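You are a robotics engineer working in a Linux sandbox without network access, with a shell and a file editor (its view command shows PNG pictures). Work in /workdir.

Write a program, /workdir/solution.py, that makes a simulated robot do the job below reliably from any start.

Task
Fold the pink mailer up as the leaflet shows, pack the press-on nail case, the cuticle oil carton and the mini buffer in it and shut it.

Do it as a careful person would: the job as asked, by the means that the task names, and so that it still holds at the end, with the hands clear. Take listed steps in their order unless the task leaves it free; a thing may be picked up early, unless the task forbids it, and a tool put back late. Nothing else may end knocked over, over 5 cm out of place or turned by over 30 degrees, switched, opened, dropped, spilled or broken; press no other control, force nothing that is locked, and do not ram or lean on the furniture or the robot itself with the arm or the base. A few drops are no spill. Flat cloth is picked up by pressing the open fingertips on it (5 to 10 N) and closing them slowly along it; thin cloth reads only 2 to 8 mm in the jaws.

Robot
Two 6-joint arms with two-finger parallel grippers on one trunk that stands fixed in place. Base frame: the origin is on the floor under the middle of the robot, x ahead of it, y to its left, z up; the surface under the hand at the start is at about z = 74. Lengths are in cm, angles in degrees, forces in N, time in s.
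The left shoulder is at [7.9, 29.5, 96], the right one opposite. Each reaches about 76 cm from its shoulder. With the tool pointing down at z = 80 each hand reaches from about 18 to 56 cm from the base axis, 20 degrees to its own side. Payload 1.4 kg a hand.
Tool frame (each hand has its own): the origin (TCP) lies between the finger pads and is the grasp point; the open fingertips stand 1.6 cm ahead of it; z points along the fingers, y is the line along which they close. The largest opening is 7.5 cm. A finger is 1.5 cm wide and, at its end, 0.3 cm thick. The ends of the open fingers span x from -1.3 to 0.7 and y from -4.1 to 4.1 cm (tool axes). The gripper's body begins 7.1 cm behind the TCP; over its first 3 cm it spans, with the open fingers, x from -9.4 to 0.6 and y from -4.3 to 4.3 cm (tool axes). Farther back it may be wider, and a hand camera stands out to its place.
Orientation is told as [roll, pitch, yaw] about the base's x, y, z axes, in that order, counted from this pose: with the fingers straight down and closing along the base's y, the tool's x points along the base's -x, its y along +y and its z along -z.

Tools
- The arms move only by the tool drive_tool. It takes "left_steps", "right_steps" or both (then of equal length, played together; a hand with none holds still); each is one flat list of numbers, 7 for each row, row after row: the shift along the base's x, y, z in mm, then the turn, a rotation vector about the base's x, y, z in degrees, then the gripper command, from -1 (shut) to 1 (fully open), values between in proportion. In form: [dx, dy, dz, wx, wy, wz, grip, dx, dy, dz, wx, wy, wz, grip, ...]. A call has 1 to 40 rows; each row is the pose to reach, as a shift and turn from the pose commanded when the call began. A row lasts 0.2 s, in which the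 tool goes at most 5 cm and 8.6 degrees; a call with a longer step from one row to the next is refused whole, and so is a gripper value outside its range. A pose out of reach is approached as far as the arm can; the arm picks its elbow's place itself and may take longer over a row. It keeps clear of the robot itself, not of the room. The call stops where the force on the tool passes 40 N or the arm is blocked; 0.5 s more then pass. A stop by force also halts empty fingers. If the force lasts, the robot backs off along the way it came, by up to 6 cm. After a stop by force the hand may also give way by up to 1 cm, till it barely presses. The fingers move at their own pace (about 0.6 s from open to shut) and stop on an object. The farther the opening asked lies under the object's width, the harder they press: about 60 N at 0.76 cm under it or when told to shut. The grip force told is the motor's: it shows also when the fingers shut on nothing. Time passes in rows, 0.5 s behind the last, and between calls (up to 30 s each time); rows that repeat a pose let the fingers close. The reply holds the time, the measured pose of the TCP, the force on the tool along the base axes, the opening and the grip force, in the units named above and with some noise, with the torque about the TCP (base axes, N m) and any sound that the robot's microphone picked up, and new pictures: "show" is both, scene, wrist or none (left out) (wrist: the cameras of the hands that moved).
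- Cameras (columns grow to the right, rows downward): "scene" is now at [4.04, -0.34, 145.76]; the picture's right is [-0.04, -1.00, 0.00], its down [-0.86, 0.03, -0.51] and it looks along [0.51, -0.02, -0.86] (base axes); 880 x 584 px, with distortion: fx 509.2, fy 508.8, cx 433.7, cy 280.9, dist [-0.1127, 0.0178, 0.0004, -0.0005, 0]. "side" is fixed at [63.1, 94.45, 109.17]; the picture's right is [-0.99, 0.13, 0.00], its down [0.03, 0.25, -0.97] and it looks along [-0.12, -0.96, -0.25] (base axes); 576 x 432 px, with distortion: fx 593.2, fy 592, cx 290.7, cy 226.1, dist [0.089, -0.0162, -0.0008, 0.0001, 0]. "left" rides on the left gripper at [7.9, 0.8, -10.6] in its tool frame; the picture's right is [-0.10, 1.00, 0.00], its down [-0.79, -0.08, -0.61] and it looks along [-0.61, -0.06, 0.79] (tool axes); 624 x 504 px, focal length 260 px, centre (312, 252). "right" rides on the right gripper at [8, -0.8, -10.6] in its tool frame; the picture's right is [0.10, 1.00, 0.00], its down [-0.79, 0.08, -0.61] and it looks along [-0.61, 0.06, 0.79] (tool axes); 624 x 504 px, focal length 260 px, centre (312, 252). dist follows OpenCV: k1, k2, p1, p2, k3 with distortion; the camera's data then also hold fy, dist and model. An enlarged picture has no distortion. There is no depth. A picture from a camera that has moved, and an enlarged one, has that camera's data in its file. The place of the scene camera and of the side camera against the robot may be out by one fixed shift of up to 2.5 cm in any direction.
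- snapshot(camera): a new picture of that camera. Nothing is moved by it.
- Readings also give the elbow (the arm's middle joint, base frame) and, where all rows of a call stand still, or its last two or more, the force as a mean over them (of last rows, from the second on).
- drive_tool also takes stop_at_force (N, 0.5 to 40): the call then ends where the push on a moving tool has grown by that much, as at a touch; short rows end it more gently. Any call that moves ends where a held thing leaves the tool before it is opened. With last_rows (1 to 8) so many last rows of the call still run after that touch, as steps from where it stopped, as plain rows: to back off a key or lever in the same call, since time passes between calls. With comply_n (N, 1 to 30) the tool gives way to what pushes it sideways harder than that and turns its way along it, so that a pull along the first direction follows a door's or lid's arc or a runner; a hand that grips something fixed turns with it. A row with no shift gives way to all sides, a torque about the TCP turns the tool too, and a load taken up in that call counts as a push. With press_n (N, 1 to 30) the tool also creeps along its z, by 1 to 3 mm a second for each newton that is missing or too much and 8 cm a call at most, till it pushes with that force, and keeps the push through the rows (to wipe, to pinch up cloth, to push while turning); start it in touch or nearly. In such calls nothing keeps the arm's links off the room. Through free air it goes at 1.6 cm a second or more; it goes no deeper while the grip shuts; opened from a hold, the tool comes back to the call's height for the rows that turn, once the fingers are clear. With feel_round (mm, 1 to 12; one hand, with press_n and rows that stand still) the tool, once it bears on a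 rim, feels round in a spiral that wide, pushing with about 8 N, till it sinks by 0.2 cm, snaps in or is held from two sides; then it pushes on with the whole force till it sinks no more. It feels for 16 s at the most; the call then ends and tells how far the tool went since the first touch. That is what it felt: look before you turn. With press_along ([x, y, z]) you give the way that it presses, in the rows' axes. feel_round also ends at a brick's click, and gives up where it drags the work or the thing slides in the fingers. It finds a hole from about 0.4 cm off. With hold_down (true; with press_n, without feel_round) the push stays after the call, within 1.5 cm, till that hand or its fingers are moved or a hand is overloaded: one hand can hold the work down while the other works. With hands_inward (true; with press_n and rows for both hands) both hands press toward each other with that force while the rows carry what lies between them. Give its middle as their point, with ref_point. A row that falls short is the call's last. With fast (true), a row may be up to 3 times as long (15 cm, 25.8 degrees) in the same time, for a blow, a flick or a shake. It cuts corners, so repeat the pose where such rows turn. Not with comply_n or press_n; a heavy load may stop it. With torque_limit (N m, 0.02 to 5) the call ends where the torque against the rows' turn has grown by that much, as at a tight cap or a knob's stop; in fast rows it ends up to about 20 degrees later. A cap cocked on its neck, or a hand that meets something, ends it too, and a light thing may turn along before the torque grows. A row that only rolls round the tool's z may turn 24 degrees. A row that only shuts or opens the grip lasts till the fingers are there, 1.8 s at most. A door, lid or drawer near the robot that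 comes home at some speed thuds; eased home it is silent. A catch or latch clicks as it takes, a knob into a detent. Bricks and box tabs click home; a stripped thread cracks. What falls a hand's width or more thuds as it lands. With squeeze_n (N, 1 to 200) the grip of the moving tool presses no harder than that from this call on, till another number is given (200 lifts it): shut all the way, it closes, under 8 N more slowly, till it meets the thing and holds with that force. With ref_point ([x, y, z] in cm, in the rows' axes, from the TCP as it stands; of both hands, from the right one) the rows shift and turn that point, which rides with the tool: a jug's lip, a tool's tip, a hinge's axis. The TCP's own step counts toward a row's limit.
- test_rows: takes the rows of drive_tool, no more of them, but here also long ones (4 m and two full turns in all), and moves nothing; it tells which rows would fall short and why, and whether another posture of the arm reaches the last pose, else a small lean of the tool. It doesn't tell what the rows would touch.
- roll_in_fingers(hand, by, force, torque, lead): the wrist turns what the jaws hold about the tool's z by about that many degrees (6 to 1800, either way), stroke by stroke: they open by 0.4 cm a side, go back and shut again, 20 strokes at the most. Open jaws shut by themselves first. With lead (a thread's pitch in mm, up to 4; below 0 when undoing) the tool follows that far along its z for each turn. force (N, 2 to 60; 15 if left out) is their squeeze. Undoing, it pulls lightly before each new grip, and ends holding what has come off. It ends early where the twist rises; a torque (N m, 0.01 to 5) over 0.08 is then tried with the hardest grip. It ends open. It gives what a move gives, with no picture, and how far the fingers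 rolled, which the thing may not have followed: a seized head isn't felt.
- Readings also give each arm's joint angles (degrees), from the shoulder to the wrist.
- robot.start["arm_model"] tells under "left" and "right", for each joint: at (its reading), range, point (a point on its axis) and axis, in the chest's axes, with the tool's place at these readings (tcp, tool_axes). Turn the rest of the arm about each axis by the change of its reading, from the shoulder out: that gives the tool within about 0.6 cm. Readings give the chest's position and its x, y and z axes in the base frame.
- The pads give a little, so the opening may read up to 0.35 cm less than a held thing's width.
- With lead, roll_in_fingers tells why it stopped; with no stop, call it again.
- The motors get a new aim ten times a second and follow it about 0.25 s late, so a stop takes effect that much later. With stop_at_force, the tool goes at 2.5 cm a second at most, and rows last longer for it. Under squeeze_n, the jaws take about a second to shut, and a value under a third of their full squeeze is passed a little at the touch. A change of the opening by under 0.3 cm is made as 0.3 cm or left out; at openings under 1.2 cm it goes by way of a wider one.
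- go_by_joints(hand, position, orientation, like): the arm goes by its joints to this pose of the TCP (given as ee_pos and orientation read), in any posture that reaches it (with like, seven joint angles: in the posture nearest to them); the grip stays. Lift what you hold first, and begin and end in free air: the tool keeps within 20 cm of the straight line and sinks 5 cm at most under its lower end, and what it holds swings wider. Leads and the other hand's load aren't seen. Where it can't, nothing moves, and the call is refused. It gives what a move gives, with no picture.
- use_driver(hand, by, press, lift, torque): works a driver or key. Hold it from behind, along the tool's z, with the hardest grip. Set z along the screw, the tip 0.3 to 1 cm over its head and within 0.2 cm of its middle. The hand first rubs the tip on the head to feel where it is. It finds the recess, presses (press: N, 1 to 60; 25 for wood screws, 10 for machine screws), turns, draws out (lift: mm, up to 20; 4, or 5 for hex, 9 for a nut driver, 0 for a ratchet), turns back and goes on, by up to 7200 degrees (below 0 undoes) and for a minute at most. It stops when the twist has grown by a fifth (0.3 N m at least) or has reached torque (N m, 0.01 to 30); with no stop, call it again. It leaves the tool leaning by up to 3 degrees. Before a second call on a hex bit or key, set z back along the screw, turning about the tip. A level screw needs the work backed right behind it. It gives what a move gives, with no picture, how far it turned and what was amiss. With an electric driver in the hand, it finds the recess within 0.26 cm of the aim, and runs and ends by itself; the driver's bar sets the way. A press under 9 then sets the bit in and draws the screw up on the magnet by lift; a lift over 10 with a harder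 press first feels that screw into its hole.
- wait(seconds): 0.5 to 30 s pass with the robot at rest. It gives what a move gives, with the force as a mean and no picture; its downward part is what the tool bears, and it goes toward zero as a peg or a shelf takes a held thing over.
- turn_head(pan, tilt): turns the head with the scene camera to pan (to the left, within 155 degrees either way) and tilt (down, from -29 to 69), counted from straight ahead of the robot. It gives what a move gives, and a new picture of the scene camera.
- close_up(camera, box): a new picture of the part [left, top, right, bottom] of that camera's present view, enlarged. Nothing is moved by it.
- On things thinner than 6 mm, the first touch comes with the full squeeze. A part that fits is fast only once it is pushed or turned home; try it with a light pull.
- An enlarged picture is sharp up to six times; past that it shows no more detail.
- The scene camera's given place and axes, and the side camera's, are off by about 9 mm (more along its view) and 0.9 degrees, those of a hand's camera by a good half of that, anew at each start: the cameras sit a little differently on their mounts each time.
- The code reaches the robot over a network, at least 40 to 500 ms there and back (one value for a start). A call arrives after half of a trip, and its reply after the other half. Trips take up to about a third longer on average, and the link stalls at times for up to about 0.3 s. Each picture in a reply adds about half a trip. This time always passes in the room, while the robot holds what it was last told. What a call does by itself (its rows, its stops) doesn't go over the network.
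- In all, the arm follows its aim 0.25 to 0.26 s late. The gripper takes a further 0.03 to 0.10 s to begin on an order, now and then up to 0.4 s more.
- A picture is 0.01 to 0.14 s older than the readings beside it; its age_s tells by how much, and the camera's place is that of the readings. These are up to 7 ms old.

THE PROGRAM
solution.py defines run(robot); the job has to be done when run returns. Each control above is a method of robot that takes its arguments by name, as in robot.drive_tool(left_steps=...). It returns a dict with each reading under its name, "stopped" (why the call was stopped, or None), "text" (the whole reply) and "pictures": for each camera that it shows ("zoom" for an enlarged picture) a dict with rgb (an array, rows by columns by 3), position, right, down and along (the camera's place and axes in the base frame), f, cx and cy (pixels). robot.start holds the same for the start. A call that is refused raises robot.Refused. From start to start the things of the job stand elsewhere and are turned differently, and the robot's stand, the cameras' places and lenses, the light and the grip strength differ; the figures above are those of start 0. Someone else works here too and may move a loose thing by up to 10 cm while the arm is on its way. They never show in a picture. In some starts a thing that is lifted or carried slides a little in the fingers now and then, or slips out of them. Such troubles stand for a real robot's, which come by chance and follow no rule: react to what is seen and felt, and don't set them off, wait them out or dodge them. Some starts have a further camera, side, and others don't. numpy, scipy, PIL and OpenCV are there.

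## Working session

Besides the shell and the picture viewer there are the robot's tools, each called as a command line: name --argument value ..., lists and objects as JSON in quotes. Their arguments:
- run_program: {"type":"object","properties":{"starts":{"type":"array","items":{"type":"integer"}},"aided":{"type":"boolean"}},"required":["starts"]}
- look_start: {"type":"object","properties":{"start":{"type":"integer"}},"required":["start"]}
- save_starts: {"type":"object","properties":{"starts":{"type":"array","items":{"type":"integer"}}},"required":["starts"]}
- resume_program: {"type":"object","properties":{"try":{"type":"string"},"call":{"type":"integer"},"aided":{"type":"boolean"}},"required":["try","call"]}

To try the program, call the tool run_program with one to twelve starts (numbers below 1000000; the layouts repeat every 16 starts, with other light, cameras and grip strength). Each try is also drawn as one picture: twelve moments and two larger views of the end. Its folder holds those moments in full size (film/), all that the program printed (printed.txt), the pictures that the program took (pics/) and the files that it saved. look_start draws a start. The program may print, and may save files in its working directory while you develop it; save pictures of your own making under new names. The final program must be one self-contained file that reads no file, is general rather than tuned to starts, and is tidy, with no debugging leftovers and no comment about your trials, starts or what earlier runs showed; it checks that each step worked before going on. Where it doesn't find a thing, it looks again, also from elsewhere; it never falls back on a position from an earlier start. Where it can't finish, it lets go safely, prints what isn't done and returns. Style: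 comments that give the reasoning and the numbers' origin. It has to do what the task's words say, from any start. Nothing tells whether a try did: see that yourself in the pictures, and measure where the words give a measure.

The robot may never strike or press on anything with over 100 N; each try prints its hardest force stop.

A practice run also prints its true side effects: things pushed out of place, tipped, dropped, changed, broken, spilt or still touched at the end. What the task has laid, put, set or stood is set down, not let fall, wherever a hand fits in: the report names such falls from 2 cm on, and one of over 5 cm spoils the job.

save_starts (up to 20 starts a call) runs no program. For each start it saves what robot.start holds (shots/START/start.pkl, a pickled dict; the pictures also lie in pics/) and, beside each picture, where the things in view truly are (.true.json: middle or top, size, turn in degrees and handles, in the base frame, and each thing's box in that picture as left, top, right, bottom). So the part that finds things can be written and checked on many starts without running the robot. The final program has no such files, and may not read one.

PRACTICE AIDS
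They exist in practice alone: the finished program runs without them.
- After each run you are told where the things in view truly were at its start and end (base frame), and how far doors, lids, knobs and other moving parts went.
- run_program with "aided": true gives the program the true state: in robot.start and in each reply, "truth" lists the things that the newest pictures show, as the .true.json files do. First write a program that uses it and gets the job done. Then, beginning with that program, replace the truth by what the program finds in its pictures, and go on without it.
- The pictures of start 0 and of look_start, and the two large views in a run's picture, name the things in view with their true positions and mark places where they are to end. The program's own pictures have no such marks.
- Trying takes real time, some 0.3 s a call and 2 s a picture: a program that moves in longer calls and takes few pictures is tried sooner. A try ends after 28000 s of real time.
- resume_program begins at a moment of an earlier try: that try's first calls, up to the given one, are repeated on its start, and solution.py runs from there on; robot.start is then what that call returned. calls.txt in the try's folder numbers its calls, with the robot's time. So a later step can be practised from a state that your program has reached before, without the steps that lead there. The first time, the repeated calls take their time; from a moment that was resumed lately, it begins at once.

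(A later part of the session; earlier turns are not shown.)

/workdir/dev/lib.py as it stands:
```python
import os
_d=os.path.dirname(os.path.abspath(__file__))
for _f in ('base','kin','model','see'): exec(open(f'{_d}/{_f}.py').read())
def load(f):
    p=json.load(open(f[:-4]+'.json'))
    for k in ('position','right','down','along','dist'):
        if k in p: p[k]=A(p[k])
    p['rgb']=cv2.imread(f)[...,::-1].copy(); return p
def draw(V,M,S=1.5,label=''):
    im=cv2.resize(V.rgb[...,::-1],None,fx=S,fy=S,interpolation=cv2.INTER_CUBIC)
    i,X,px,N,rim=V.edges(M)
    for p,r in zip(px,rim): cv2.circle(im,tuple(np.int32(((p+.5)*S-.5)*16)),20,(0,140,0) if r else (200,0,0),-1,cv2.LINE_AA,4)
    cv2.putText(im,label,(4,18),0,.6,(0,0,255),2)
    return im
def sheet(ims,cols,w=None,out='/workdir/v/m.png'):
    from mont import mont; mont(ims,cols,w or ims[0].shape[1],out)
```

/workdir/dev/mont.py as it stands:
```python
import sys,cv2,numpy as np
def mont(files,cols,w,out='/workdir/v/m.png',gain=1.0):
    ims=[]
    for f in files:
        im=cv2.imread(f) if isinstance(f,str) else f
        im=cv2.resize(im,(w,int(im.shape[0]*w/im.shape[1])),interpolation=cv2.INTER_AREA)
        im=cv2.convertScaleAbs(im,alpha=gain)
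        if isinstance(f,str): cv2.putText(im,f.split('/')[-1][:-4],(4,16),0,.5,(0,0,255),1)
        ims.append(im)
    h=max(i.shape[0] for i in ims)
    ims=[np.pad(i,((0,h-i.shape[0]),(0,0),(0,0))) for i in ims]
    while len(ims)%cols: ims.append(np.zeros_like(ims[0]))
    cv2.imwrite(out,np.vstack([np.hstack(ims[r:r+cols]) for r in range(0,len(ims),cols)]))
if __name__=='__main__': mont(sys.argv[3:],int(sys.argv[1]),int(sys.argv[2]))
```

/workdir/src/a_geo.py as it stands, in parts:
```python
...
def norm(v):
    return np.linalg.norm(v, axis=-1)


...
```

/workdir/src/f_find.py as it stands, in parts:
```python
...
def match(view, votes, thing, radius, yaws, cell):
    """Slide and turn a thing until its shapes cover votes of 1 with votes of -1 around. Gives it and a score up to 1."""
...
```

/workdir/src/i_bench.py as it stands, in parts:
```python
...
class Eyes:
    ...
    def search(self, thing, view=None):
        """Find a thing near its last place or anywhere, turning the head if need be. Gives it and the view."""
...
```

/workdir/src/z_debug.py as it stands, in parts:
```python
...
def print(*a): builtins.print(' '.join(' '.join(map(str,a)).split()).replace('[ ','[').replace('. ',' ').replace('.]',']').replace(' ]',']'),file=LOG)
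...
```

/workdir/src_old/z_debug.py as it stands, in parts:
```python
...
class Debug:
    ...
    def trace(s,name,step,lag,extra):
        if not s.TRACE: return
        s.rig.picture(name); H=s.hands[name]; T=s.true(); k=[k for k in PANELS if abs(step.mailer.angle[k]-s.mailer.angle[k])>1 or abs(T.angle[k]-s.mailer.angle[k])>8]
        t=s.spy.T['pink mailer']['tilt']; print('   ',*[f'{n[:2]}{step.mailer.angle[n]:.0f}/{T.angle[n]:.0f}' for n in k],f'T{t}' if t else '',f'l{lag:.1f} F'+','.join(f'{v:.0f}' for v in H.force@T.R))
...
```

```bash
cd /workdir/src; ./lg 125_start20 0 330 | grep -v "grip" | cut -c1-190
```

```text
== 0 find the mailer 0s
3 stock {x=38.7 y=-20.9 yaw=-82}
== 3 bend the wings 12s
3 PLAN flip_up 2.5 r| l
Trying to bend the wings: the left hand does not see the mailer where it was.
14 stock wingR~0/0 wingL~0/0 
== 14 bend the wings 64s
14 PLAN flip_up 2.5 r| l
Trying to bend the wings: the left hand does not see the mailer where it was.
25 stock wingR~0/0 wingL~0/0 
== 25 bend the wings 113s
25 PLAN flip_up 2.5 r| l
Trying to bend the wings: the left hand does not see the mailer where it was.
36 stock wingR~0/0 wingL~0/0 
== 36 bend the wings 154s
36 PLAN flip_up 2.5 r| l
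Trying to bend the wings: the left hand does not see the mailer where it was.
47 stock wingR~-8/0 wingL~0/0 
== 47 bend the wings 186s
47 SLIDE [36.2 -19.4 -82.2] [31 -18 -80] [-5 9] 0
49 look r 2.8 wingR~-8/0 
57 stock {x=34.3 yaw=-75}
57 SLIDE [34.6 -19.9 -75.1] [31 -18 -80] [-5 9] 0
67 stock {x=31.7 y=-19.7}
67 SLIDE [31.9 -18.9 -72.7] [28 -15 -90] [-5 9] 7.5
77 stock {x=30.2 y=-18.4 yaw=-79}
77 SLIDE [30.3 -17.8 -79.3] [28 -15 -90] [-5 9] 7.5
87 stock {x=29.3 y=-17.3}
87 SLIDE [29.3 -16.8 -81.4] [28 -15 -90] [5 9] 7.5
97 stock {y=-15.9 yaw=-87}
97 PLAN flip_up 2.5 l| r
104 look l 2.5 
112 measure l 0.5 wingL~20/21 {wingL=21}
112 PLAN sweep_over 1.7 l| r
114 look l 0.2 wingL~20/21 
118-127 follow wingL 168/172 [-10.5 -7.4 4.8] {wingL=172}
132 measure l 0.8 wingL~92/90 {wingL=90}
== 132 bend the wings 460s
132 PLAN flip_up 2.5 r| l
151 measure r 0.1 wingR~18/20 {wingR=20}
151 PLAN sweep_over 2.5 r| l
153 look r 0.2 wingR~19/20 
157-166 follow wingR 168/172 [1.4 0.4 4.6] {wingR=172}
171 measure r 0.4 wingR~91/90 {wingR=90}
== 171 raise the back wall 577s
173 SLIDE [29.4 -15.4 -87.7] [43 -18 -120] [10.6 18.5] wingR
175 look r 0.2 wingR~91/90 
185 stock {wingR=87 x=42.4 y=-18.9 yaw=-120}
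185 PLAN z_fold 2.4 r| l
192 look r 0.2 wingR~92/87 
197-208 follow back 140/150 lid -116/-116 wingR 80/78 [3.8 7.2 16.9] {back=150 lid=-116 bearR=-37 wingR=78 yaw=-124}
217 stock back~77/74 lid~-57/-55 bearR~0/-19 bearL~0/-20 {back=74 lid=-55 bearR=-19 wingR=90 bearL=-20}
== 217 raise the front wall 825s
217 PLAN sweep_over 1.9 l| r
219 look r 0.4 back~75/74 lid~-57/-55 bearR~0/-19 bearL~0/-20 
222 look l 0.8 bearR~0/-19 bearL~0/-20 
239-243 follow front 100/0 [-1.1 -10.5 0.3] {lid=-69 bearR=-16 bearL=-16}
248 measure l 0.0 front~53/0 lid~-57/-69 fearR~0/0 bearR~0/-16 fearL~0/0 bearL~0/-16 
Trying to raise the front wall: the left hand does not see the mailer where it was.
265 stock front~0/0 fearR~0/0 bearR~0/-16 fearL~0/0 bearL~0/-16 {y=-19.8}
== 265 raise the front wall 959s
265 PLAN sweep_over 0.9 l| r
267 look r 0.3 back~74/72 lid~-71/-69 bearR~0/-16 bearL~0/-16 
270 look l 0.6 bearR~0/-16 bearL~0/-16 
285-296 follow front 100/88 [-2.8 -16.6 -1.2] {front=88 back=70 yaw=-131}
301 measure l 0.7 front~43/43 fearR~0/0 bearR~0/-15 fearL~0/0 bearL~0/-17 {front=43}
== 301 raise the front wall 1048s
304 SLIDE [42.7 -20.5 -130.6] [37 -21 -130] [10.6 18.5] wingR
306 look r 0.5 bearR~0/-15 wingR~91/90 bearL~0/-15 
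315 stock bearR~0/-14 bearL~0/-16 {bearR=-14 wingR=83 x=37.8}
315 PLAN sweep_over 1.9 l| r
317 look r 0.2 bearR~0/-14 bearL~0/-16 
322 look l 1.2 front~43/43 bearR~0/-15 bearL~0/-15 
326-335 follow front 154/70 [-3.4 -16.9 7.6] {front=70 back=75 lid=-66 bearR=-20 x=39.8 y=-21.4 yaw=-145}
```

```bash
cd /workdir/src; grep -E "^315 PLAN|^217 PLAN|^265 PLAN" /workdir/runs/125_start20/log.txt; W=190 ./tt 125_start20 228 245; echo; W=190 ./tt 125_start20 323 336;  echo; W=190 ./tt 125_start22 452 472
```

```text
217 PLAN sweep_over 1.9 l [-4 -12.2] z[0.3 0.1 -1] x[1 -0 0.3] | r [4 -0.5] z[-0.5 -0 -0.8] x[0.7 -0.5 -0.5]
265 PLAN sweep_over 0.9 l [-4 -12.2] z[0.3 0.2 -0.9] x[1 -0.1 0.2] | r [4 -0.5] z[-0.4 0 -0.9] x[0.5 -0.9 -0.2]
315 PLAN sweep_over 1.9 l [-4 -12.2] z[0.3 0.2 -0.9] x[1 -0.1 0.3] | r [5 2.5] z[-0.5 -0 -0.8] x[0.7 0.5 -0.5]
228 r [-0.2 16 6.3] lag[0.3 0.1 -0.4] F[3 -10 0] o0.0
229 r [-0.1 16 6.2] lag[0.4 0.1 -0.5] F[-1 -2 3] o0.0
230 l [-3.4 -8.1 2.7] lag[-0.1 0.2 -0.2] F[-2 -7 6] o7.47
231 l [-3.3 -7.6 2.7] lag[-0.2 -0 -0.5] F[-2 -6 4] o7.49
232 l [-3.3 -7.5 2.6] lag[-0.4 -0.2 -0.6] F[1 1 4] o7.47
233 r [0.4 13.9 10.9] lag[-0.3 0.1 0.7] F[2 -1 -5] o0.0
234 r [4.2 -0.6 4.5] lag[-0.2 0.1 0] F[-2 5 -2] o0.0
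235 r [4.5 -1.1 1.4] lag[-0.5 0.6 0.2] F[1 1 3] o0.0
236 r [4.5 -1.1 0.5] lag[-0.5 0.6 0.1] p[0 0 -6] F[3 -0 13] o0.0
237 r [4.8 -1.3 0.1] lag[-0.8 0.8 0.4] p[0 0 -22] F[-1 3 17] o0.0
237 r [4.8 -1.3 0.1] lag[-0.8 0.8 0.4] p[0 0 -22] F[-1 3 17] o0.0
238 r [4.9 -1.5 0.1] lag[-0.8 1 0.5] p[0 -2 -20] F[-1 5 16] o0.0
239 l [-3.2 -7.5 2.9] lag[-0.3 -0.3 -0.4] F[1 5 -2] o7.46
240 l [-3.7 -5 5] lag[0.2 -2.5 -1.7] p[-0 6 -0] F[0 -1 -3] o6.37
241 l [-3 -5 6] lag[-0.7 -0.7 -0.9] p[-0 -1 1] F[-2 -9 1] o3.46
242 l [-4.6 -2.8 6.9] lag[0.6 -0.7 -1.5] p[-3 -1 4] F[-1 -10 0] o3.46
244 l [-4 -8.7 2.3] lag[0.5 1.3 1.6] F[-0 7 -4] o3.46
245 l [-3.6 -8.5 8.7] lag[0.1 -0.5 -0.3] F[1 6 -1] o3.46

323 l [-3.6 -10.7 4.8] lag[0.1 0.5 0.7] F[-1 1 2] o3.5
324 l [-3.6 -10.3 3.8] lag[0.1 0.1 0.2] F[-1 -1 4] o3.5
325 r [6 1.6 0.1] lag[-1 0.9 0.5] p[-0 -1 -17] F[-3 2 11] o0.0
326 l [-3.6 -8.4 4] lag[0.1 0.2 0.1] F[-1 -6 3] o3.5
327 l [-3.4 -7 4.8] lag[-0 -0 -0] p[-0 1 0] F[0 -8 1] o3.5
328 l [-3.6 -6.1 5] lag[-0.1 0.3 0.3] p[-0 2 1] F[1 -10 0] o3.52
329 l [-4.5 -4.9 5.4] lag[0.5 -0 0.3] p[-0 4 1] F[1 -13 -2] o3.54
330 l [-4.6 -3.9 5.3] lag[0.6 0.3 0.3] p[0 4 -0] F[-1 -14 1] o3.54
331 l [-4.5 -3.3 4.9] lag[0.4 0.7 0.6] p[1 5 -2] F[-2 -14 2] o3.54
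332 l [-4.4 -2.9 4] lag[0.4 0.9 1.1] p[2 7 -4] F[-2 -14 3] o3.54
333 l [-4.4 -2 3.1] lag[0.3 0.9 1.5] p[3 8 -5] F[-2 -14 3] o3.54
334 l [-4.4 -1.2 2] lag[0.4 1.3 1.1] p[3 8 -7] F[-3 -17 8] o3.54
336 l [-4.2 -5.3 4.9] lag[0.2 0.4 0.9] F[-0 8 -2] o3.5

452 r [17.2 -0.3 6.2] lag[0 -0.1 0] p[-1 -0 0] F[4 5 -3] o0.0
453 r [15.7 -0.9 7.5] lag[0 0.2 0.2] p[-1 -0 0] F[3 5 -2] o0.0
454 r [14.4 -1.4 8.8] lag[-0.1 0.4 0] p[-0 -1 2] F[2 -0 -4] o0.0
455 r [12.3 -1.6 9.1] lag[-0 0.4 0] p[-1 -0 1] F[2 1 -4] o0.0
456 r [10.3 -1.5 9.2] lag[-0 0.1 0.2] p[-1 0 -1] F[5 -6 0] o0.0
457 r [10 -1.5 9.1] lag[-0 -0.2 -0.1] p[-1 -0 1] F[2 -1 4] o3.3
458 r [10.2 -1.5 8.3] lag[-0 -0.4 -0.1] p[-0 -0 -1] F[-0 -1 4] o7.51
462 r [10 -1.7 6.8] lag[-0.5 -0.2 -0.5] p[0 -0 -4] F[4 -1 13] o7.48
463 r [8.8 -1.6 5.8] lag[0.2 -0.3 -0.8] p[-0 1 -6] F[3 -3 18] o6.56
464 r [8.4 -1.7 5.1] lag[0.3 -0.2 -1.3] p[3 3 -14] F[2 -6 31] o5.47
465 r [7.9 -1.5 5.4] lag[0 0 0] F[1 -1 8] o4.83
466 r [7.9 -1.6 5.4] lag[0 0 -0] F[1 -1 7] o4.83
467 r [7.9 -1.6 5.4] lag[0 0 -0] F[1 -0 5] o4.79
468 r [7.9 -1.6 5.4] lag[-0 0 0] F[1 -3 6] o4.79
469 r [7.9 -1.6 5.4] lag[-0 0 0] F[-0 -2 4] o5.81
470 r [8.6 -4.2 11.4] lag[-0.4 0.7 0.8] F[1 1 -4] o5.78
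471 r [9.1 -4.9 13.6] lag[-0.5 0.8 0.8] F[-1 -0 -4] o5.78
472 l [-8.6 -0.7 3.7] lag[-0.7 -0.9 -0.9] F[1 1 -4] o0.85
```

```bash
cd /workdir/runs/125_start20; ls fit* | head -8 | tr '\n' ' '; ls fit02[34]* fit03[34]*; python3 /workdir/dev/mont.py 3 560 $(ls fit* | sed -n 2p) fit0248.jpg fit0248h.jpg; cat /workdir/src/lib.py; sed -n 1,200p /workdir/src/z_debug.py
```

```text
fit0003h.jpg fit0005.jpg fit0014h.jpg fit0016.jpg fit0025h.jpg fit0027.jpg fit0036h.jpg fit0038.jpg fit0248.jpg
fit0248h.jpg
fit0340.jpg
fit0340h.jpg
import glob as _g, json, os, sys, time, pickle
for _f in sorted(_g.glob('/workdir/src/[a-p]_*.py')): exec(compile(open(_f).read(), _f, 'exec'))
np.set_printoptions(precision=2, suppress=True, linewidth=200)
def load(f):
    p=json.load(open(f[:-4]+'.json'))
    for k in ('position','right','down','along','dist'):
        if k in p: p[k]=vec(p[k])
    p['rgb']=cv2.imread(f)[...,::-1].copy(); return p
def sheet(ims,cols,w=None,out='/workdir/v/m.png'):
    sys.path.append('/workdir/dev'); from mont import mont; mont(ims,cols,w or ims[0].shape[1],out)
def why(S,M,way,top=3,hands=HANDS):
    steps=list(way.steps(M,way.turn,way.spot))
    for h in hands:
        rows=[]
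        for i in range(len(way.turn)):
            c={}
            for k,st in enumerate(steps):
                X,r,m=body(h,st.p[i],st.R[i],st.jaws); q=ik(h,st.p[i],st.R[i])[0]; lim=np.minimum(q-RANGES[:,0],RANGES[:,1]-q)
                d={('J%d'%(lim.argmin()+1) if lim.min()<=m+1e-6 else 'reach'):((m-3)/5,'')}
                off=np.maximum(CHEST[0]-X,X-CHEST[1])
                G={'chest':norm(np.maximum(off,0))+np.minimum(off.max(-1),0),'table':X[:,2]-TABLE+way.allowance('table')}
                G.update({'thing%d'%n:t.gap(X) for n,t in enumerate([S.table,*S.things.values()])})
                G.update({n:(st.mailer.gap(n,X)+way.allowance(n)-r)*WORTH+r for n in PANELS if st.mailer.outline(n)[:,2].max()>TABLE+.5})
                for n,g in G.items(): b=(g-r).argmin(); d[n]=((g-r)[b],str(BALLS[b,:3].round()).replace('. ',' ') if b<len(BALLS) else 'arm')
                for n,(v,b) in d.items():
                    if n not in c or v<c[n][0]: c[n]=(v,k,b)
            w=sorted(c.items(),key=lambda e:e[1][0])[:3]; rows.append((w[0][1][0],i,w))
        for v,i,w in sorted(rows,key=lambda e:-e[0])[:top]:
            R=M.R.T@steps[1].R[i]; print('  ',h[0],i,'z',R[:,2].round(1),'x',R[:,0].round(1),way.spot[i],*[f'{n} {a:.1f}@{k}{b}' for n,(a,k,b) in w])
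def top(p,z=74):
    X,Y=np.meshgrid(np.arange(105,10,-1/2),np.arange(62,-72,-1/2),indexing='ij')
    m=project(p,np.stack([X,Y,0*X+z],-1).reshape(-1,3)).reshape(*X.shape,2)
    return lambda im:cv2.remap(im,np.float32(m),None,1)
def shot(s,cam='scene',run=102): return load(sorted(_g.glob(f'/workdir/runs/{run}_start{s}/pics/*{cam}.png'))[-1])
def truth(s): return {t['name']:t for t in json.load(open(f'/workdir/shots/{s}/pics/000_scene.true.json'))['things']}
SET=(0,1,2,3,4,5,6,7,8,11,12,14)
def headview(p):
    v=View(p); cv2.fillPoly(v.blind,[np.int32(project(p,vec([(18,y,85.4) for y in range(-45,46,5)]+[(0,45,85.4),(0,-45,85.4)])))],1); return v
def survey(s):
    v=headview(shot(s)); w=v.wood=wood_colour(v); M,q=find(v,w,Mailer((45,-5),0),40); M,f=fit(v,M,turn=.6,shift=1.5,place=9,yaw=9)
    tray,qt=find(v,w,Thing(TRAY,vec(55,5,TABLE),0),40,90); return v,M,tray,Table(v,w,M,tray),(q,f,qt)

def state(run,n):
    import zlib,base64
    src=open('/workdir/src/z_debug.py').read(); exec(src[src.index('def holds_table'):src.index('class Quit')],globals())
    st=pickle.loads(zlib.decompress(base64.b64decode(pickle.load(open(f'/workdir/runs/{run}/state.pkl','rb'))[n])))
    j=Job.__new__(Job); j.__dict__.update(dec(st['job'])); return j
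def view(run,n):
    src=open('/workdir/src/z_debug.py').read(); exec(src[src.index('SHORT='):src.index('LOG=')]+src[src.index('def holds_table'):src.index('class Quit')],globals())
    f=n if isinstance(n,str) else _g.glob(f'/workdir/runs/{run}/view{n:04d}*.pkl')[0]
    d=pickle.load(open(f,'rb')); v=View({**d['cam'],'rgb':cv2.imdecode(d['jpg'],1)[...,::-1].copy()},d['pivot']); v.turn,v.shift,v.wood=d['turn'],d['shift'],d['wood']
    v.blind=np.float32(np.unpackbits(d['blind'])[:v.pink.size].reshape(v.pink.shape)); v.M=dec(d['M']); v.truth=T=d['T']
    if T: m=T['pink mailer']; v.T=Mailer(m['centre'],m['yaw'],**{SHORT[''.join(w[0] for w in n.split()[2:])]:t['now'] for n,t in T.items() if 'now' in t and n.startswith('pink mailer')})
    return v
def draw(v,M):
    im=v.rgb[...,::-1].copy(); im[v.blind>0]=im[v.blind>0]*.7; i,X,px,N,rim,*_=v.edges(M)
    for p,r in zip(px,rim): cv2.circle(im,tuple(np.int32(p*16)),20,(0,140,0) if r else (200,0,0),-1,cv2.LINE_AA,4)
    return im
def tabim(v,tab):
    im=np.uint8(np.dstack([tab.map.of(v,v.rgb[...,k]) for k in (2,1,0)])); im[tab.free<0,2]=255; im[tab.inside<0]//=2; return im[::-1,::-1][20:215].copy()
_state=state
def state(run,n):
    j=_state(run,n); j.space.__dict__.setdefault('bias',{h:np.zeros(6) for h in HANDS}); j.space.__dict__.setdefault('cramped',[]); return j
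import pickle, time, zlib, base64, traceback, builtins
np.set_printoptions(precision=1, suppress=True, linewidth=200)
RESUME=None; STOP_AT=None; MAX_TIME=9000; K0=None; WATCH=None
SHORT={'fw':'front','bw':'back','lfe':'fearL','rfe':'fearR','lbe':'bearL','rbe':'bearR','low':'outerL','row':'outerR','lwt':'topL','rwt':'topR','liw':'innerL','riw':'innerR','l':'lid','llw':'wingL','rlw':'wingR','tf':'tuck'}
LOG=open('log.txt','w',buffering=1)
def print(*a): builtins.print(' '.join(' '.join(map(str,a)).split()).replace('[ ','[').replace('. ',' ').replace('.]',']').replace(' ]',']'),file=LOG)
class Spy:
    def __init__(s,robot):
        s._r=robot; s.n=0; s.T={}; s.start=robot.start; s.Refused=robot.Refused; s.take(robot.start); s.t=0
    def take(s,r):
        for t in r.get('truth',[]): s.T[t['name']]=t
        s.t=r.get('t',0) or s.__dict__.get('t',0)
    def __getattr__(s,k):
        f=getattr(s._r,k)
        def call(**kw):
            s.n+=1; r=f(**kw); s.take(r)
            ex=' / '.join(l for l in r['text'].split('\n') if not l.startswith(('t:','left_','right_','chest','head pan','left joints allow','right joints allow','picture','truth','stops so far')) and l.strip())
            if ex and k=='drive_tool': print(' >>',s.n,ex[:150])
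            return r
        return call
def holds_table():
    return {**{k:v for k,v in globals().items() if isinstance(v,Way)},**{k+n:w for k,v in globals().items() if isinstance(v,dict) and k.isupper() for n,w in v.items() if isinstance(w,Way)}}
def enc(o):
    if isinstance(o,Way): return ('#way',[k for k,v in holds_table().items() if v is o][0])
    if type(o).__name__ in ('Hand','Space','Table','Map','Thing','Mailer','Plan'): return ('#obj',type(o).__name__,enc(o.__dict__))
    if isinstance(o,dict): return {k:enc(v) for k,v in o.items()}
    if isinstance(o,np.ndarray) and o.size>9999: return ('#zero',o.shape) if o.ndim==3 else o.round(1).clip(-30,30)
    return o
def dec(o):
    if isinstance(o,dict): return {k:dec(v) for k,v in o.items()}
    if isinstance(o,tuple) and o and isinstance(o[0],str):
        if o[0]=='#way': return holds_table()[o[1]]
        if o[0]=='#zero': return np.zeros(o[1],np.uint8)
        if o[0]=='#obj': c=globals()[o[1]]; x=c.__new__(c); x.__dict__.update(dec(o[2])); return x.but() if o[1]=='Mailer' else x
    return o
class Quit(Exception): pass
class J(Job):
    def __init__(s,robot):
        st=pickle.loads(zlib.decompress(base64.b64decode(RESUME))) if RESUME and robot.start.get('t',1)>0 else None
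        if st: robot.start.update({h+k:v for h in HANDS for k,v in (('_ee_pos',(30,0,90)),('_orientation',(0,0,0)),('_opening',0),('_ft_force',(0,0,0))) if h+k not in robot.start})
        if st: robot.start['pictures']={h:dict(rgb=np.full((99,99,3),128,np.uint8),position=vec(50,0,130),along=-UP,right=vec(0,-1,0),down=vec(-1,0,0),f=50,cx=50,cy=50) for h in HANDS}
        s.spy=Spy(robot); super().__init__(s.spy); s.marks={}; s.old={}; s.t0=time.time(); s.k=0; s.k0=0
        if st:
            s.spy.n=st['n']; s.spy.T={**st['T'],**s.spy.T}; s.k0=K0 or st['k']; d=dec(st['job'])
            for h in HANDS:
                H=s.hands[h]; H.__dict__.update(d['hands'][h].__dict__)
                if len(H.causes)!=6*len(H.fixes): H.fixes=H.fixes[:0]; H.readings=ik(h,*H.raw)[0]
            s.space.__dict__.update(d['space'].__dict__); s.__dict__.update({k:v for k,v in d.items() if k not in ('hands','space')})
            if s.mailer: s.old=dict(s.mailer.angle)
        f0=s.rig.follow
        def follow(name,steps,*a,**kw):
            n=s.spy.n; M=f0(name,steps,*a,**kw); k=[k for k in PANELS if abs(steps[0].mailer.angle[k]-steps[-1].mailer.angle[k])>1]
            if s.spy.T: s.rig.picture(name)
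            print(f' {n}-{s.spy.n} follow',*[f'{c} {M.angle[c]:.0f}/{s.true().angle[c]:.0f}' for c in k],s.hands[name].force@M.R,s.changes()); return M
        s.rig.follow=follow; m0=s.rig.move; TR=open('trace.txt','w',buffering=1)
        def move(name,steps,*a,**kw):
            try: m0(name,steps,*a,**kw)
            finally:
                h,M=s.hands[name],s.mailer; ex=''
                if WATCH and WATCH(s,name): s.rig.picture(name); ex=s.changes()
                if M: builtins.print(' '.join(f"{s.spy.n} {name[0]} tip{M.local(h.pose[0]+TIP*h.pose[1][:,2])} lag{(h.aim[0]-h.pose[0])@M.R} {(rotvec(h.aim[1]@h.pose[1].T)@M.R).round()} push{(h.push@M.R).round()} F{(h.force@M.R).round()} o{h.opening} {ex}".split()).replace('[ ','[').replace('. ',' ').replace('.]',']').replace(' ]',']'),file=TR)
        s.rig.move=move
    def true(s):
        T=s.spy.T
        if not T: return s.mailer
        m=T['pink mailer']
        return Mailer(m['centre'],m['yaw'],**{SHORT[''.join(w[0] for w in n.split()[2:])]:t['now'] for n,t in T.items() if 'now' in t and n.startswith('pink mailer')})
    def changes(s):
        M=s.true(); now={**M.angle,'x':M.centre[0]*3,'y':M.centre[1]*3,'yaw':M.yaw}; d={k:v for k,v in now.items() if abs(v-s.old.get(k,0))>2}; s.old.update(d); t=s.spy.T and s.spy.T['pink mailer']['tilt']
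        return '{'+' '.join([f'{k}={v/3:.1f}' if k in 'xy' else f'{k}={v:.0f}' for k,v in d.items()]+[f'TILT {t}']*bool(t))+'}' if d or t else ''
    def errors(s,creases=()):
        T,M=s.true(),s.mailer; e=M.centre-T.centre
        return ' '.join([f'{k}~{M.angle[k]:.0f}/{T.angle[k]:.0f}' for k in PANELS if k in creases or abs(M.angle[k]-T.angle[k])>6]+[f'd{e[:2]}{wrap(M.yaw-T.yaw):.0f}',s.changes()])
    def draw(s,view,M,tag=''):
        im=view.rgb[...,::-1].copy(); im[view.blind>0]=im[view.blind>0]*.7
        i,X,px,N,rim,*_=view.edges(M)
        for p,r in zip(px,rim): cv2.circle(im,tuple(np.int32(p*16)),20,(0,140,0) if r else (200,0,0),-1,cv2.LINE_AA,4)
        for t in s.space.things.values():
            if (unit(t.corners()-view.camera['position'])@view.camera['along']).min()>.3:
                for p in project(view.camera,t.corners()): cv2.circle(im,tuple(np.int32(p*16)),30,(0,0,255),-1,cv2.LINE_AA,4)
        cv2.imwrite(f'fit{s.spy.n:04d}{tag}.jpg',im)
    def keep(s,view,tag):
        pickle.dump(dict(cam={k:v for k,v in view.given.items() if k!='rgb'},jpg=cv2.imencode('.jpg',view.rgb[...,::-1],[1,97])[1],blind=np.packbits(view.blind>0),pivot=view.pivot,turn=view.turn,shift=view.shift,
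            M=enc(s.mailer),T=s.spy.T,wood=s.wood),open(f'view{s.spy.n:04d}{tag}.pkl','wb')); s.views[tag[0]=='h']=view; return view
    views={}
    def hand_view(s,name,*a): return s.keep(super().hand_view(name,*a),name[0])
    def head_view(s,*a,**k): return s.keep(super().head_view(*a,**k),'h')
    def seen(s,f,name,creases):
        h=s.hands[name]; a=h.pose[0]
        try: return getattr(super(),f)(name,**creases)
        finally:
            s.draw(s.views[0],s.mailer)
            if f=='measure': s.draw(s.views[1],s.mailer,'h')
            print(f' {s.spy.n} {f} {name[0]} by{norm(h.pose[0]-a):.1f} {h.pose[0]-h.raw[0]}{rotvec(h.pose[1]@h.raw[1].T).round()}',s.errors(creases))
    def look(s,name,**creases): return s.seen('look',name,creases)
    def measure(s,name,**creases): s.seen('measure',name,creases)
    def take_stock(s,**creases):
        super().take_stock(**creases); s.draw(s.views[1],s.mailer,'h'); print(f' {s.spy.n} stock',s.errors(creases))
    def tell(s,t):
        T=s.spy.T; n=t.name
        return f"{n.split()[-1]}{s.mailer.local(t.centre)}{wrap(t.yaw-s.mailer.yaw,180):.0f}"+(f" true{s.true().local(T[n]['centre']-t.size*UP/2)}{wrap(T[n]['yaw']-s.true().yaw,180):.0f} t{T[n]['tilt']}" if n in T else '')
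    def find_goods(s):
        super().find_goods(); s.draw(s.views[1],s.mailer,'h'); print(f' {s.spy.n} goods',*map(s.tell,s.space.things.values()))
    def look_in(s,name):
        try: t=super().look_in(name); print(f' {s.spy.n} look_in',s.tell(t),name in s.packed); return t
        finally: s.draw(s.views[0],s.mailer)
    def in_hand(s,name,thing,*a):
        r=super().in_hand(name,thing,*a); print(f' {s.spy.n} in_hand',(r.centre-thing.centre)@thing.R); return r
    def look_at(s,name,thing,radius):
        h=s.hands[name]; a=h.shift; r=super().look_at(name,thing,radius); print(f' {s.spy.n} look_at {r} by{norm(h.shift-a):.1f} {h.shift}{rotvec(h.turn).round()}'); return r
    def feel(s,name,level,most):
        e=super().feel(name,level,most); print(f' {s.spy.n} feel {e:.2f}'); return e
    def hold(s,plan,**k):
        a=s.mailer.pose; b=plan.steps(s.mailer)[-1].mailer.pose
        if apart(a,b)>.1: print(f'{s.spy.n} SLIDE',a,b,plan.way.spot[plan.i],plan.way.pinched or plan.steps(s.mailer)[-1].jaws)
        return super().hold(plan,**k)
    def grip(s,plan,name):
        r=super().grip(plan,name); print(f' {s.spy.n} grip {name} {s.hands[plan.hand].opening}'); return r
    def plan(s,ways,holds):
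        plan=super().plan(ways,holds); M=s.mailer
        def say(pl):
            R=M.R.T@pl.steps(M)[-1].R; return f'{pl.hand[0]} {pl.way.spot[pl.i]} z{R[:,2]} x{R[:,0]}'
        print(f'{s.spy.n} PLAN {plan.way.steps.__qualname__.split(".")[0]} {plan.room:.1f}',say(plan),'| '+say(plan.hold) if plan.hold else ''); return plan
    def finish(s,stage):
        s.k+=1
        if s.k<s.k0: return []
        if STOP_AT and STOP_AT in stage[0][0]: s.mark(stage[0][0]); raise Quit
        return super().finish(stage)
    def attempt(s,text,work,creases):
        s.mark(text)
        if time.time()-s.t0>MAX_TIME: raise Quit
        super().attempt(text,work,creases)
    def mark(s,tag):
        job={k:v for k,v in s.__dict__.items() if k not in ('spy','rig','marks','old','t0','k','k0')}
        s.marks[s.spy.n]=base64.b64encode(zlib.compress(pickle.dumps(dict(n=s.spy.n,T=s.spy.T,k=s.k,job=enc(job)))))
        pickle.dump(s.marks,open('state.pkl','wb')); print(f'== {s.spy.n} {tag} ({time.time()-s.t0:.0f}s, t={s.spy.t:.0f})'); s.last=tag
def run(robot):
    j=J(robot)
    try: j.do()
    except Quit: pass
    except Exception: print('CRASH',traceback.format_exc()[-700:])
    builtins.print(open('log.txt').read().splitlines()[-1][-300:])
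```

View /workdir/v/m.png

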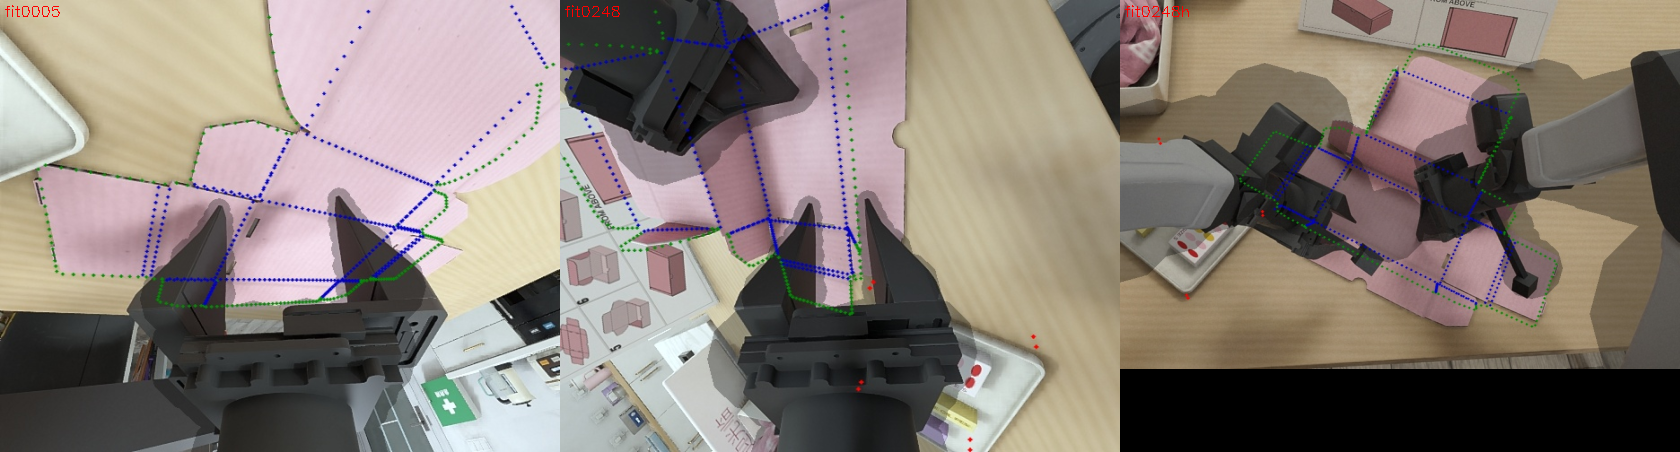

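```bash
cd /workdir/runs; python3 - <<'E'
import glob,re
for d in sorted(glob.glob('12[45]_start*')):
    yaw=None; plan=None;x=y=0
    for l in open(d+'/log.txt'):
        old=yaw
        b=re.search(r'\{(.*)\}',l)
        if b:
            m=re.search(r'yaw=(-?\d+)',b[1]); yaw=int(m[1]) if m else yaw
            m=re.search(r'x=([-\d.]+)',b[1]); x=float(m[1]) if m else x
            m=re.search(r' y=([-\d.]+)',' '+b[1]); y=float(m[1]) if m else y
        if 'PLAN sweep' in l: plan=re.sub(r' x\[[^]]*\]','',l.split('sweep_over')[1].strip()).replace(' -12.2','')
        m=re.search(r'follow front (\S+) (\[.*?\])',l)
        if m: print(d[2:3]+d[9:],f'{x:.0f},{y:.0f},{old}',plan,m[1],m[2],yaw-old)
E
```

```text
40 39,-5,-130 1.7 l [-4] z[0.3 0.2 -0.9] | r [4 -0.5] z[-0.2 0 -1] 100/104 [0.7 -12.2 0.3] -3
40 36,-10,-130 1.6 l [-4] z[0.3 0.2 -0.9] | r [5 2.5] z[-0.3 0.3 -0.9] 132/138 [-0.7 -15.1 10.7] 0
41 35,-18,-156 0.8 l [-4] z[0.3 0.2 -0.9] | r [4 -0.5] z[-0.4 -0.4 -0.8] 100/90 [4 -15.1 -1.3] -5
41 37,-15,-172 1.3 l [4] z[-0.3 0.2 -0.9] | r [-5 2.5] z[-0 -0.2 -1] 156/152 [2.5 -17 21.2] 0
410 33,-17,-139 1.0 l [-4] z[0.3 -0.1 -1] | r [4 -0.5] z[-0.4 -0.4 -0.8] 45/26 [-2.3 -19.2 0.8] 0
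410 33,-17,-139 0.5 l [-4] z[0.3 -0.1 -1] | r [4 -0.5] z[-0.4 -0.4 -0.8] 25/12 [-2 -17.1 2.9] 0
42 38,-12,-137 1.3 l [-4] z[0.3 0.2 -0.9] | r [4 -0.5] z[-0.2 0 -1] 100/103 [1.1 -12.2 0.8] -4
42 38,-12,-141 1.6 l [-4] z[0.3 0.2 -0.9] | r [5 2.5] z[-0.4 -0.4 -0.8] 132/136 [-3.4 -17.2 17.7] -4
42 38,-12,-145 1.7 l [-4] z[0.3 0.2 -0.9] | r [5 2.5] z[-0.4 -0.4 -0.8] 132/130 [0.5 -21.5 12.1] 0
43 36,-14,-129 1.7 l [-4] z[0.3 0.1 -1] | r [4 -0.5] z[-0.4 -0.4 -0.8] 100/102 [1.1 -15.4 0.2] -5
43 36,-14,-134 1.6 l [-4] z[0.3 0.2 -0.9] | r [5 2.5] z[-0.4 -0.4 -0.8] 132/140 [-2.8 -17.3 14.9] 0
44 36,-20,-129 1.0 l [-4] z[0.3 0.1 -1] | r [4 -0.5] z[-0.4 -0.4 -0.8] 45/24 [-1.5 -13.9 -2.8] 0
44 36,-20,-129 0.7 l [-4] z[0.3 0.1 -1] | r [4 -0.5] z[-0.4 -0.4 -0.8] 100/88 [-0.8 -15.5 0] -3
44 36,-20,-132 1.5 l [-4] z[0.3 0.2 -0.9] | r [5 2.5] z[-0.3 0.3 -0.9] 156/147 [-3.2 -9.7 17.8] 0
45 40,-15,-82 0.7 r [4] z[-0.3 0.1 -1] | l [-4 -0.5] z[0.5 -0 -0.8] 100/101 [0.1 -9.3 0.4] 6
45 39,-13,-80 1.5 r [4] z[-0.5 0.1 -0.8] | l [-5 2.5] z[0.4 0.4 -0.8] 156/160 [-0.8 -11.4 22.5] 0
46 39,-14,-119 1.0 l [-4] z[0.3 0.1 -1] | r [4 -0.5] z[-0.4 0 -0.9] 100/106 [-0.2 -13.3 0.4] -6
46 39,-14,-125 1.6 l [-4] z[0.3 0.2 -0.9] | r [5 2.5] z[-0.5 0 -0.8] 132/141 [-0 -16.3 11.8] 0
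47 40,-18,-170 1.2 l [4] z[-0.3 0.2 -0.9] | r [-4 -0.5] z[-0 -0.4 -0.9] 100/101 [-0.2 -15.1 0.4] 0
47 37,-21,-131 1.6 l [-4] z[0.3 0.2 -0.9] | r [5 2.5] z[-0.1 0.1 -1] 132/142 [1.5 -14.9 12.3] 0
47 37,-21,-131 2.0 l [-4] z[0.3 0.2 -0.9] | r [5 2.5] z[-0.1 0.1 -1] 132/147 [-3.4 -16.8 18.7] 0
48 39,-17,-170 1.3 l [4] z[-0.3 0.2 -0.9] | r [-4 -0.5] z[-0 -0.5 -0.8] 100/102 [1.1 -12.6 0.5] 0
49 42,-13,-139 1.9 l [-4] z[-0 0.3 -1] | r [4 -0.5] z[-0.4 0 -0.9] 100/108 [1.5 -15.4 0.7] -5
49 42,-13,-141 1.6 l [-4] z[0 0.3 -1] | r [5 2.5] z[-0.5 0 -0.8] 156/160 [-3.1 -6.3 18.3] 0
516 39,-3,-122 1.2 l [-4] z[0.3 0.1 -1] | r [4 -0.5] z[-0.4 0 -0.9] 100/91 [-0.3 -10.9 2] -7
516 39,-3,-129 1.8 l [-4] z[0.3 0.2 -0.9] | r [5 2.5] z[-0.4 -0.4 -0.8] 148/153 [-3.3 -15 23.2] 0
516 39,-3,-129 1.7 l [-4] z[0.3 0.2 -0.9] | r [5 2.5] z[-0.4 -0.4 -0.8] 140/152 [-3.9 -22.2 23.9] 0
516 39,-3,-129 1.9 l [-4] z[0.3 0.2 -0.9] | r [5 2.5] z[-0.4 -0.4 -0.8] 145/152 [-4.2 -19.7 24.5] 0
517 37,-16,-161 0.7 l [-4] z[0.3 0.2 -0.9] | r [4 -0.5] z[-0.4 -0.4 -0.8] 100/35 [6.8 -13 0.2] -9
517 33,-17,-111 0.9 l [-4] z[0.3 -0 -0.9] | r [5 2.5] z[-0.5 0 -0.8] 154/154 [-6.5 -13.1 20.5] -3
518 37,-12,-129 1.2 l [-4] z[0.3 0.1 -1] | r [4 -0.5] z[-0.4 -0.4 -0.8] 98/96 [1 -13.8 -0.2] -10
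518 37,-12,-139 1.3 l [-4] z[0.3 0.2 -0.9] | r [5 2.5] z[-0.3 0.3 -0.9] 156/153 [-3 -5.1 15.4] -4
520 42,-19,-124 1.9 l [-4] z[0.3 0.1 -1] | r [4 -0.5] z[-0.5 -0 -0.8] 100/0 [-1.1 -10.5 0.3] 0
520 42,-20,-124 0.9 l [-4] z[0.3 0.2 -0.9] | r [4 -0.5] z[-0.4 0 -0.9] 100/88 [-2.8 -16.6 -1.2] -7
520 40,-21,-131 1.9 l [-4] z[0.3 0.2 -0.9] | r [5 2.5] z[-0.5 -0 -0.8] 154/70 [-3.4 -16.9 7.6] -14
520 39,-22,-131 1.9 l [-4] z[0.3 0.2 -0.9] | r [5 2.5] z[-0.5 0 -0.8] 154/69 [-3.5 -16.6 9.4] -14
520 39,-22,-131 1.9 l [-4] z[0.3 0.2 -0.9] | r [5 2.5] z[-0.5 -0 -0.8] 156/70 [-2.6 -15.9 6.7] -14
522 39,-14,-122 0.8 l [-4] z[0.3 0.2 -0.9] | r [4 -0.5] z[-0.4 0 -0.9] 100/102 [-0.4 -11.5 1.4] -5
522 40,-14,-127 1.9 l [-4] z[0.3 0.2 -0.9] | r [5 2.5] z[-0.4 0 -0.9] 154/152 [-2.4 -14.4 19.1] -3
524 40,-11,-91 1.1 r [4] z[-0.3 -0.1 -1] | l [-4 -0.5] z[0.5 -0 -0.8] 100/86 [-2 -9.6 -0.8] 10
524 41,-11,-81 1.8 r [4] z[-0.3 -0 -0.9] | l [-5 2.5] z[0.3 0.3 -0.9] 154/141 [1.6 -13 14.7] 6
525 41,-12,-141 1.4 l [-4] z[0.3 0.1 -1] | r [4 -0.5] z[-0.4 0 -0.9] 100/98 [1.9 -14.2 -1] -7
525 39,-12,-141 1.8 l [-4] z[0.3 0.2 -0.9] | r [5 2.5] z[-0.4 -0.4 -0.8] 153/154 [-2 -9.8 20.5] 0
526 38,-15,-81 1.8 r [4] z[-0.3 -0.1 -1] | l [-4 -0.5] z[0.4 -0 -0.9] 100/97 [-0.3 -9.4 0.8] 6
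526 38,-15,-75 1.6 r [4] z[-0.3 0.2 -0.9] | l [-5 2.5] z[0.4 -0 -0.9] 154/150 [5.9 -8.9 15.5] 3
527 38,-4,-109 1.0 l [-4] z[0.3 0.1 -1] | r [4 -0.5] z[-0.4 0 -0.9] 100/96 [-0.3 -10.4 1] -6
527 39,-4,-115 1.8 l [-4] z[0.3 0.1 -0.9] | r [5 2.5] z[-0.5 0 -0.8] 151/149 [-2.2 -14.4 21.1] -6
528 39,-10,-120 1.7 l [-4] z[0.3 0.1 -1] | r [4 -0.5] z[-0.4 0 -0.9] 100/42 [0 -9.1 1.4] -6
528 40,-11,-126 1.6 l [-4] z[0.3 0.2 -0.9] | r [5 2.5] z[-0.3 0.3 -0.9] 153/152 [-2.7 -17.5 19] -4
530 36,-16,-129 1.2 l [-4] z[0.3 0.1 -1] | r [4 -0.5] z[-0.4 -0.4 -0.8] 100/43 [0 -9.6 -0.2] -7
530 38,-17,-136 1.4 l [-4] z[0.3 0.2 -0.9] | r [5 2.5] z[-0.3 0.3 -0.9] 150/155 [-4.3 -12 20.7] -6
531 34,-15,-129 0.5 l [-4] z[0.3 -0.1 -1] | r [4 -0.5] z[-0.4 -0.4 -0.8] 100/52 [-0.7 -9.9 0.5] -8
531 36,-16,-131 1.5 l [-4] z[0.3 0.2 -0.9] | r [5 2.5] z[-0.2 -0 -1] 150/152 [-3.4 -18.3 20.5] 0
```

```bash
cd /workdir/src; ./lg 125_start24 179 345 | grep -v "grip" | cut -c1-170; W=190 ./tt 125_start24 194 204; echo; W=190 ./tt 125_start24 303 315
```

```text
179 stock back~71/69 lid~-62/-62 bearR~0/-10 bearL~0/-10 {back=69 lid=-62 bearR=-10 wingR=86 bearL=-10}
== 179 raise the front wall 828s
179 SLIDE [39.7 -18.6 -92.4] [40 -12 -90] [10.6 18.5] wingR
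181 look r 0.4 bearR~0/-10 wingR~89/86 bearL~0/-10 
191 stock bearR~0/-10 bearL~0/-10 {back=64 x=38.7 y=-12.2}
191 PLAN sweep_over 1.0 r| l
193 look l 0.3 back~65/64 lid~-63/-62 bearR~0/-10 bearL~0/-10 
195 look r 0.6 bearR~0/-10 bearL~0/-10 
>> 205 stopped in row 1 (right hand): the force on the tool passed its limit at 45 N (the readings are from after the stop); the commanded pose is now
Trying to raise the front wall: the right hand stopped: stopped in row 1 (right hand): the force on the tool passed its limit at 45 N (the readings ar
>> 211 left the arm is stretched; short by 0.4 cm and 0.0 degrees)
221 stock front~0/1 fearR~0/0 bearR~0/-7 fearL~0/0 bearL~0/-7 {lid=-69 bearR=-7 bearL=-7}
== 221 raise the front wall 1010s
221 PLAN sweep_over 1.1 r| l
223 look l 0.1 back~63/63 lid~-69/-69 bearR~0/-7 bearL~0/-7 
226 look r 0.6 bearR~0/-7 bearL~0/-7 
>> 236 stopped in row 1 (right hand): the force on the tool passed its limit at 45 N (the readings are from after the stop); the commanded pose is now
Trying to raise the front wall: the right hand stopped: stopped in row 1 (right hand): the force on the tool passed its limit at 45 N (the readings ar
252 stock front~0/1 fearR~0/0 bearR~0/-7 fearL~0/0 bearL~0/-7 {back=58 lid=-64}
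== 252 raise the front wall 1116s
252 PLAN sweep_over 1.1 r| l
254 look l 0.1 back~58/58 lid~-64/-64 bearR~0/-7 bearL~0/-7 
256 look r 0.4 bearR~0/-7 bearL~0/-7 
273-280 follow front 100/86 [-2 -9.6 -0.8] {front=86 x=40.3 y=-11.3 yaw=-81}
285 measure r 1.9 front~42/40 fearR~0/0 bearR~0/-7 fearL~0/0 bearL~0/-7 d[-1 -1]-9 {front=40}
== 285 raise the front wall 1209s
285 PLAN sweep_over 1.8 r| l
289 look l 0.5 bearR~0/-7 bearL~0/-7 d[-1 -1.1]-9
294 look r 1.5 front~41/40 bearR~0/-7 bearL~0/-7 d[-1 -1.1]-9
298-313 follow front 154/141 [1.6 -13 14.7] {front=141 fearR=-12 fearL=-12 x=41.2 yaw=-75}
318 measure r 0.8 front~85/80 fearR~-22/-1 bearR~0/-7 fearL~-21/-1 bearL~0/-7 d[-1.9 -1]-15 {front=80 fearR=-1 fearL=-1}
== 318 turn the ears in 1297s
318 PLAN swing_in 2.3 r| l
323 look l 1.8 front~83/80 fearR~-21/-1 bearR~0/-7 fearL~-21/-1 bearL~0/-7 d[-1.8 -1.1]-15
330 look r 0.0 front~86/82 fearR~-21/-1 bearR~0/-7 fearL~-21/-1 bearL~0/-7 d[-0.4 -0.7]-14 {x=39.7 TILT 1}
Trying to turn the ears in: the right hand does not see the mailer where it was.
194 r [3.6 -10.5 5.3] lag[-0 0.6 0.5] F[1 1 3] o7.48
196 r [3.8 -10.7 2.7] lag[-0.2 0.8 0.6] F[3 1 3] o7.48
197 r [4.1 -11.2 1.5] lag[-0.6 1.3 0.3] p[0 0 -4] F[11 -7 32] o7.43
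198 r [4 -11 1.9] lag[-0.5 1.1 0] F[8 -5 7] o7.46
199 l [0.1 12.8 9.4] lag[-0 0.2 -0.3] F[-11 -11 -1] o0.0
200 l [0.4 14.4 4.4] lag[-0.3 -0.1 -0.4] F[-11 -12 1] o0.0
201 l [0.3 14.4 4.3] lag[-0.6 -0.2 -0.8] F[-10 -11 2] o0.0
202 l [0.1 14.4 4.3] lag[-0.7 -0.2 -1.2] F[3 2 2] o0.0
203 r [3.6 -8.7 1.9] lag[-0.1 0.8 0] F[4 -4 15] o7.48
204 r [3.7 -8.6 1.8] lag[-0.3 1.4 0.1] F[12 -12 23] o7.46

303 r [3.6 -2.1 4.8] lag[-0.2 0 -0] p[2 3 -1] F[-1 -10 2] o3.53
304 r [3.7 -1.8 4.3] lag[-0.3 0.8 -0.1] p[2 3 -3] F[-1 -10 5] o3.53
305 r [3.7 -1.8 3.4] lag[-0.3 1.1 0.4] p[-0 4 -7] F[0 -10 7] o3.53
306 r [3.5 -0.8 2.8] lag[-0.1 0.5 0.6] p[-1 5 -9] F[-1 -10 9] o3.53
307 r [3.5 -0.6 2.5] lag[-0 0.8 0.1] p[-1 5 -9] F[1 -12 12] o3.55
308 r [3.4 -0.5 2.5] lag[-0 0.7 0.1] p[-2 6 -11] F[2 -11 12] o3.55
309 r [3.4 -0.4 2.5] lag[0 0.7 0.2] p[-2 7 -11] F[2 -12 14] o3.55
310 r [3.4 -0.4 2.4] lag[-0 0.6 0.2] p[-2 8 -12] F[2 -14 14] o3.57
311 r [3.4 -0.4 2.4] lag[-0 0.6 0.2] p[-3 9 -13] F[2 -13 14] o3.55
312 r [3.4 -0.3 2.3] lag[0 0.6 0.3] p[-3 9 -14] F[2 -13 15] o3.55
314 r [2.9 -5.4 5.3] lag[0.1 0.4 0] F[1 4 -2] o3.51
315 r [2.8 -4.4 10.6] lag[0.3 -0.7 -0.3] F[1 -0 -2] o3.51
```

```bash
cd /workdir/runs; python3 - <<'E'
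import glob,re,numpy as np
np.set_printoptions(precision=2,suppress=True)
for d in sorted(glob.glob('125_start*')):
    out=[]
    for h in 'lr':
        L=[];z0=None
        for l in open(d+'/trace.txt'):
            m=re.match(r'\d+ (.) tip\[(.*?)\] lag\[(.*?)\] \[(.*?)\] push\[(.*?)\] F\[(.*?)\] o(\S+)',l)
            if not m or m[1]!=h: continue
            t,lag,w,p,F=[np.array(m[k].split(),float) for k in (2,3,4,5,6)]
            if z0 is not None and not p.any() and np.linalg.norm(t-z0)>15 and t[2]<25: L.append(lag)
            z0=t
        L=np.array(L); out.append(f'{h} n={len(L)} z {L[:,2].mean():.2f}±{L[:,2].std():.2f} xy {np.sqrt((L[:,:2]**2).sum(1).mean()):.2f}')
    print(d,*out)
E
```

```text
125_start16 l n=34 z 0.07±0.22 xy 0.30 r n=15 z 0.21±0.19 xy 0.26
125_start17 l n=8 z -0.04±0.21 xy 0.38 r n=19 z 0.17±0.14 xy 0.25
125_start18 l n=16 z 0.11±0.15 xy 0.22 r n=16 z 0.13±0.16 xy 0.27
125_start20 l n=10 z 0.16±0.45 xy 0.31 r n=16 z 0.17±0.12 xy 0.23
125_start22 l n=13 z 0.00±0.23 xy 0.24 r n=9 z 0.13±0.16 xy 0.17
125_start24 l n=15 z -0.08±0.16 xy 0.56 r n=17 z 0.15±0.17 xy 0.23
125_start25 l n=19 z 0.26±0.33 xy 0.29 r n=25 z 0.12±0.19 xy 0.26
125_start26 l n=6 z 0.08±0.25 xy 0.20 r n=26 z 0.15±0.18 xy 0.43
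125_start27 l n=22 z 0.08±0.17 xy 0.23 r n=19 z 0.04±0.12 xy 0.20
125_start28 l n=23 z 0.08±0.18 xy 0.21 r n=18 z 0.08±0.14 xy 0.26
125_start30 l n=14 z 0.02±0.19 xy 0.30 r n=17 z 0.10±0.15 xy 0.21
125_start31 l n=20 z 0.37±0.26 xy 0.42 r n=26 z 0.08±0.15 xy 0.30
```

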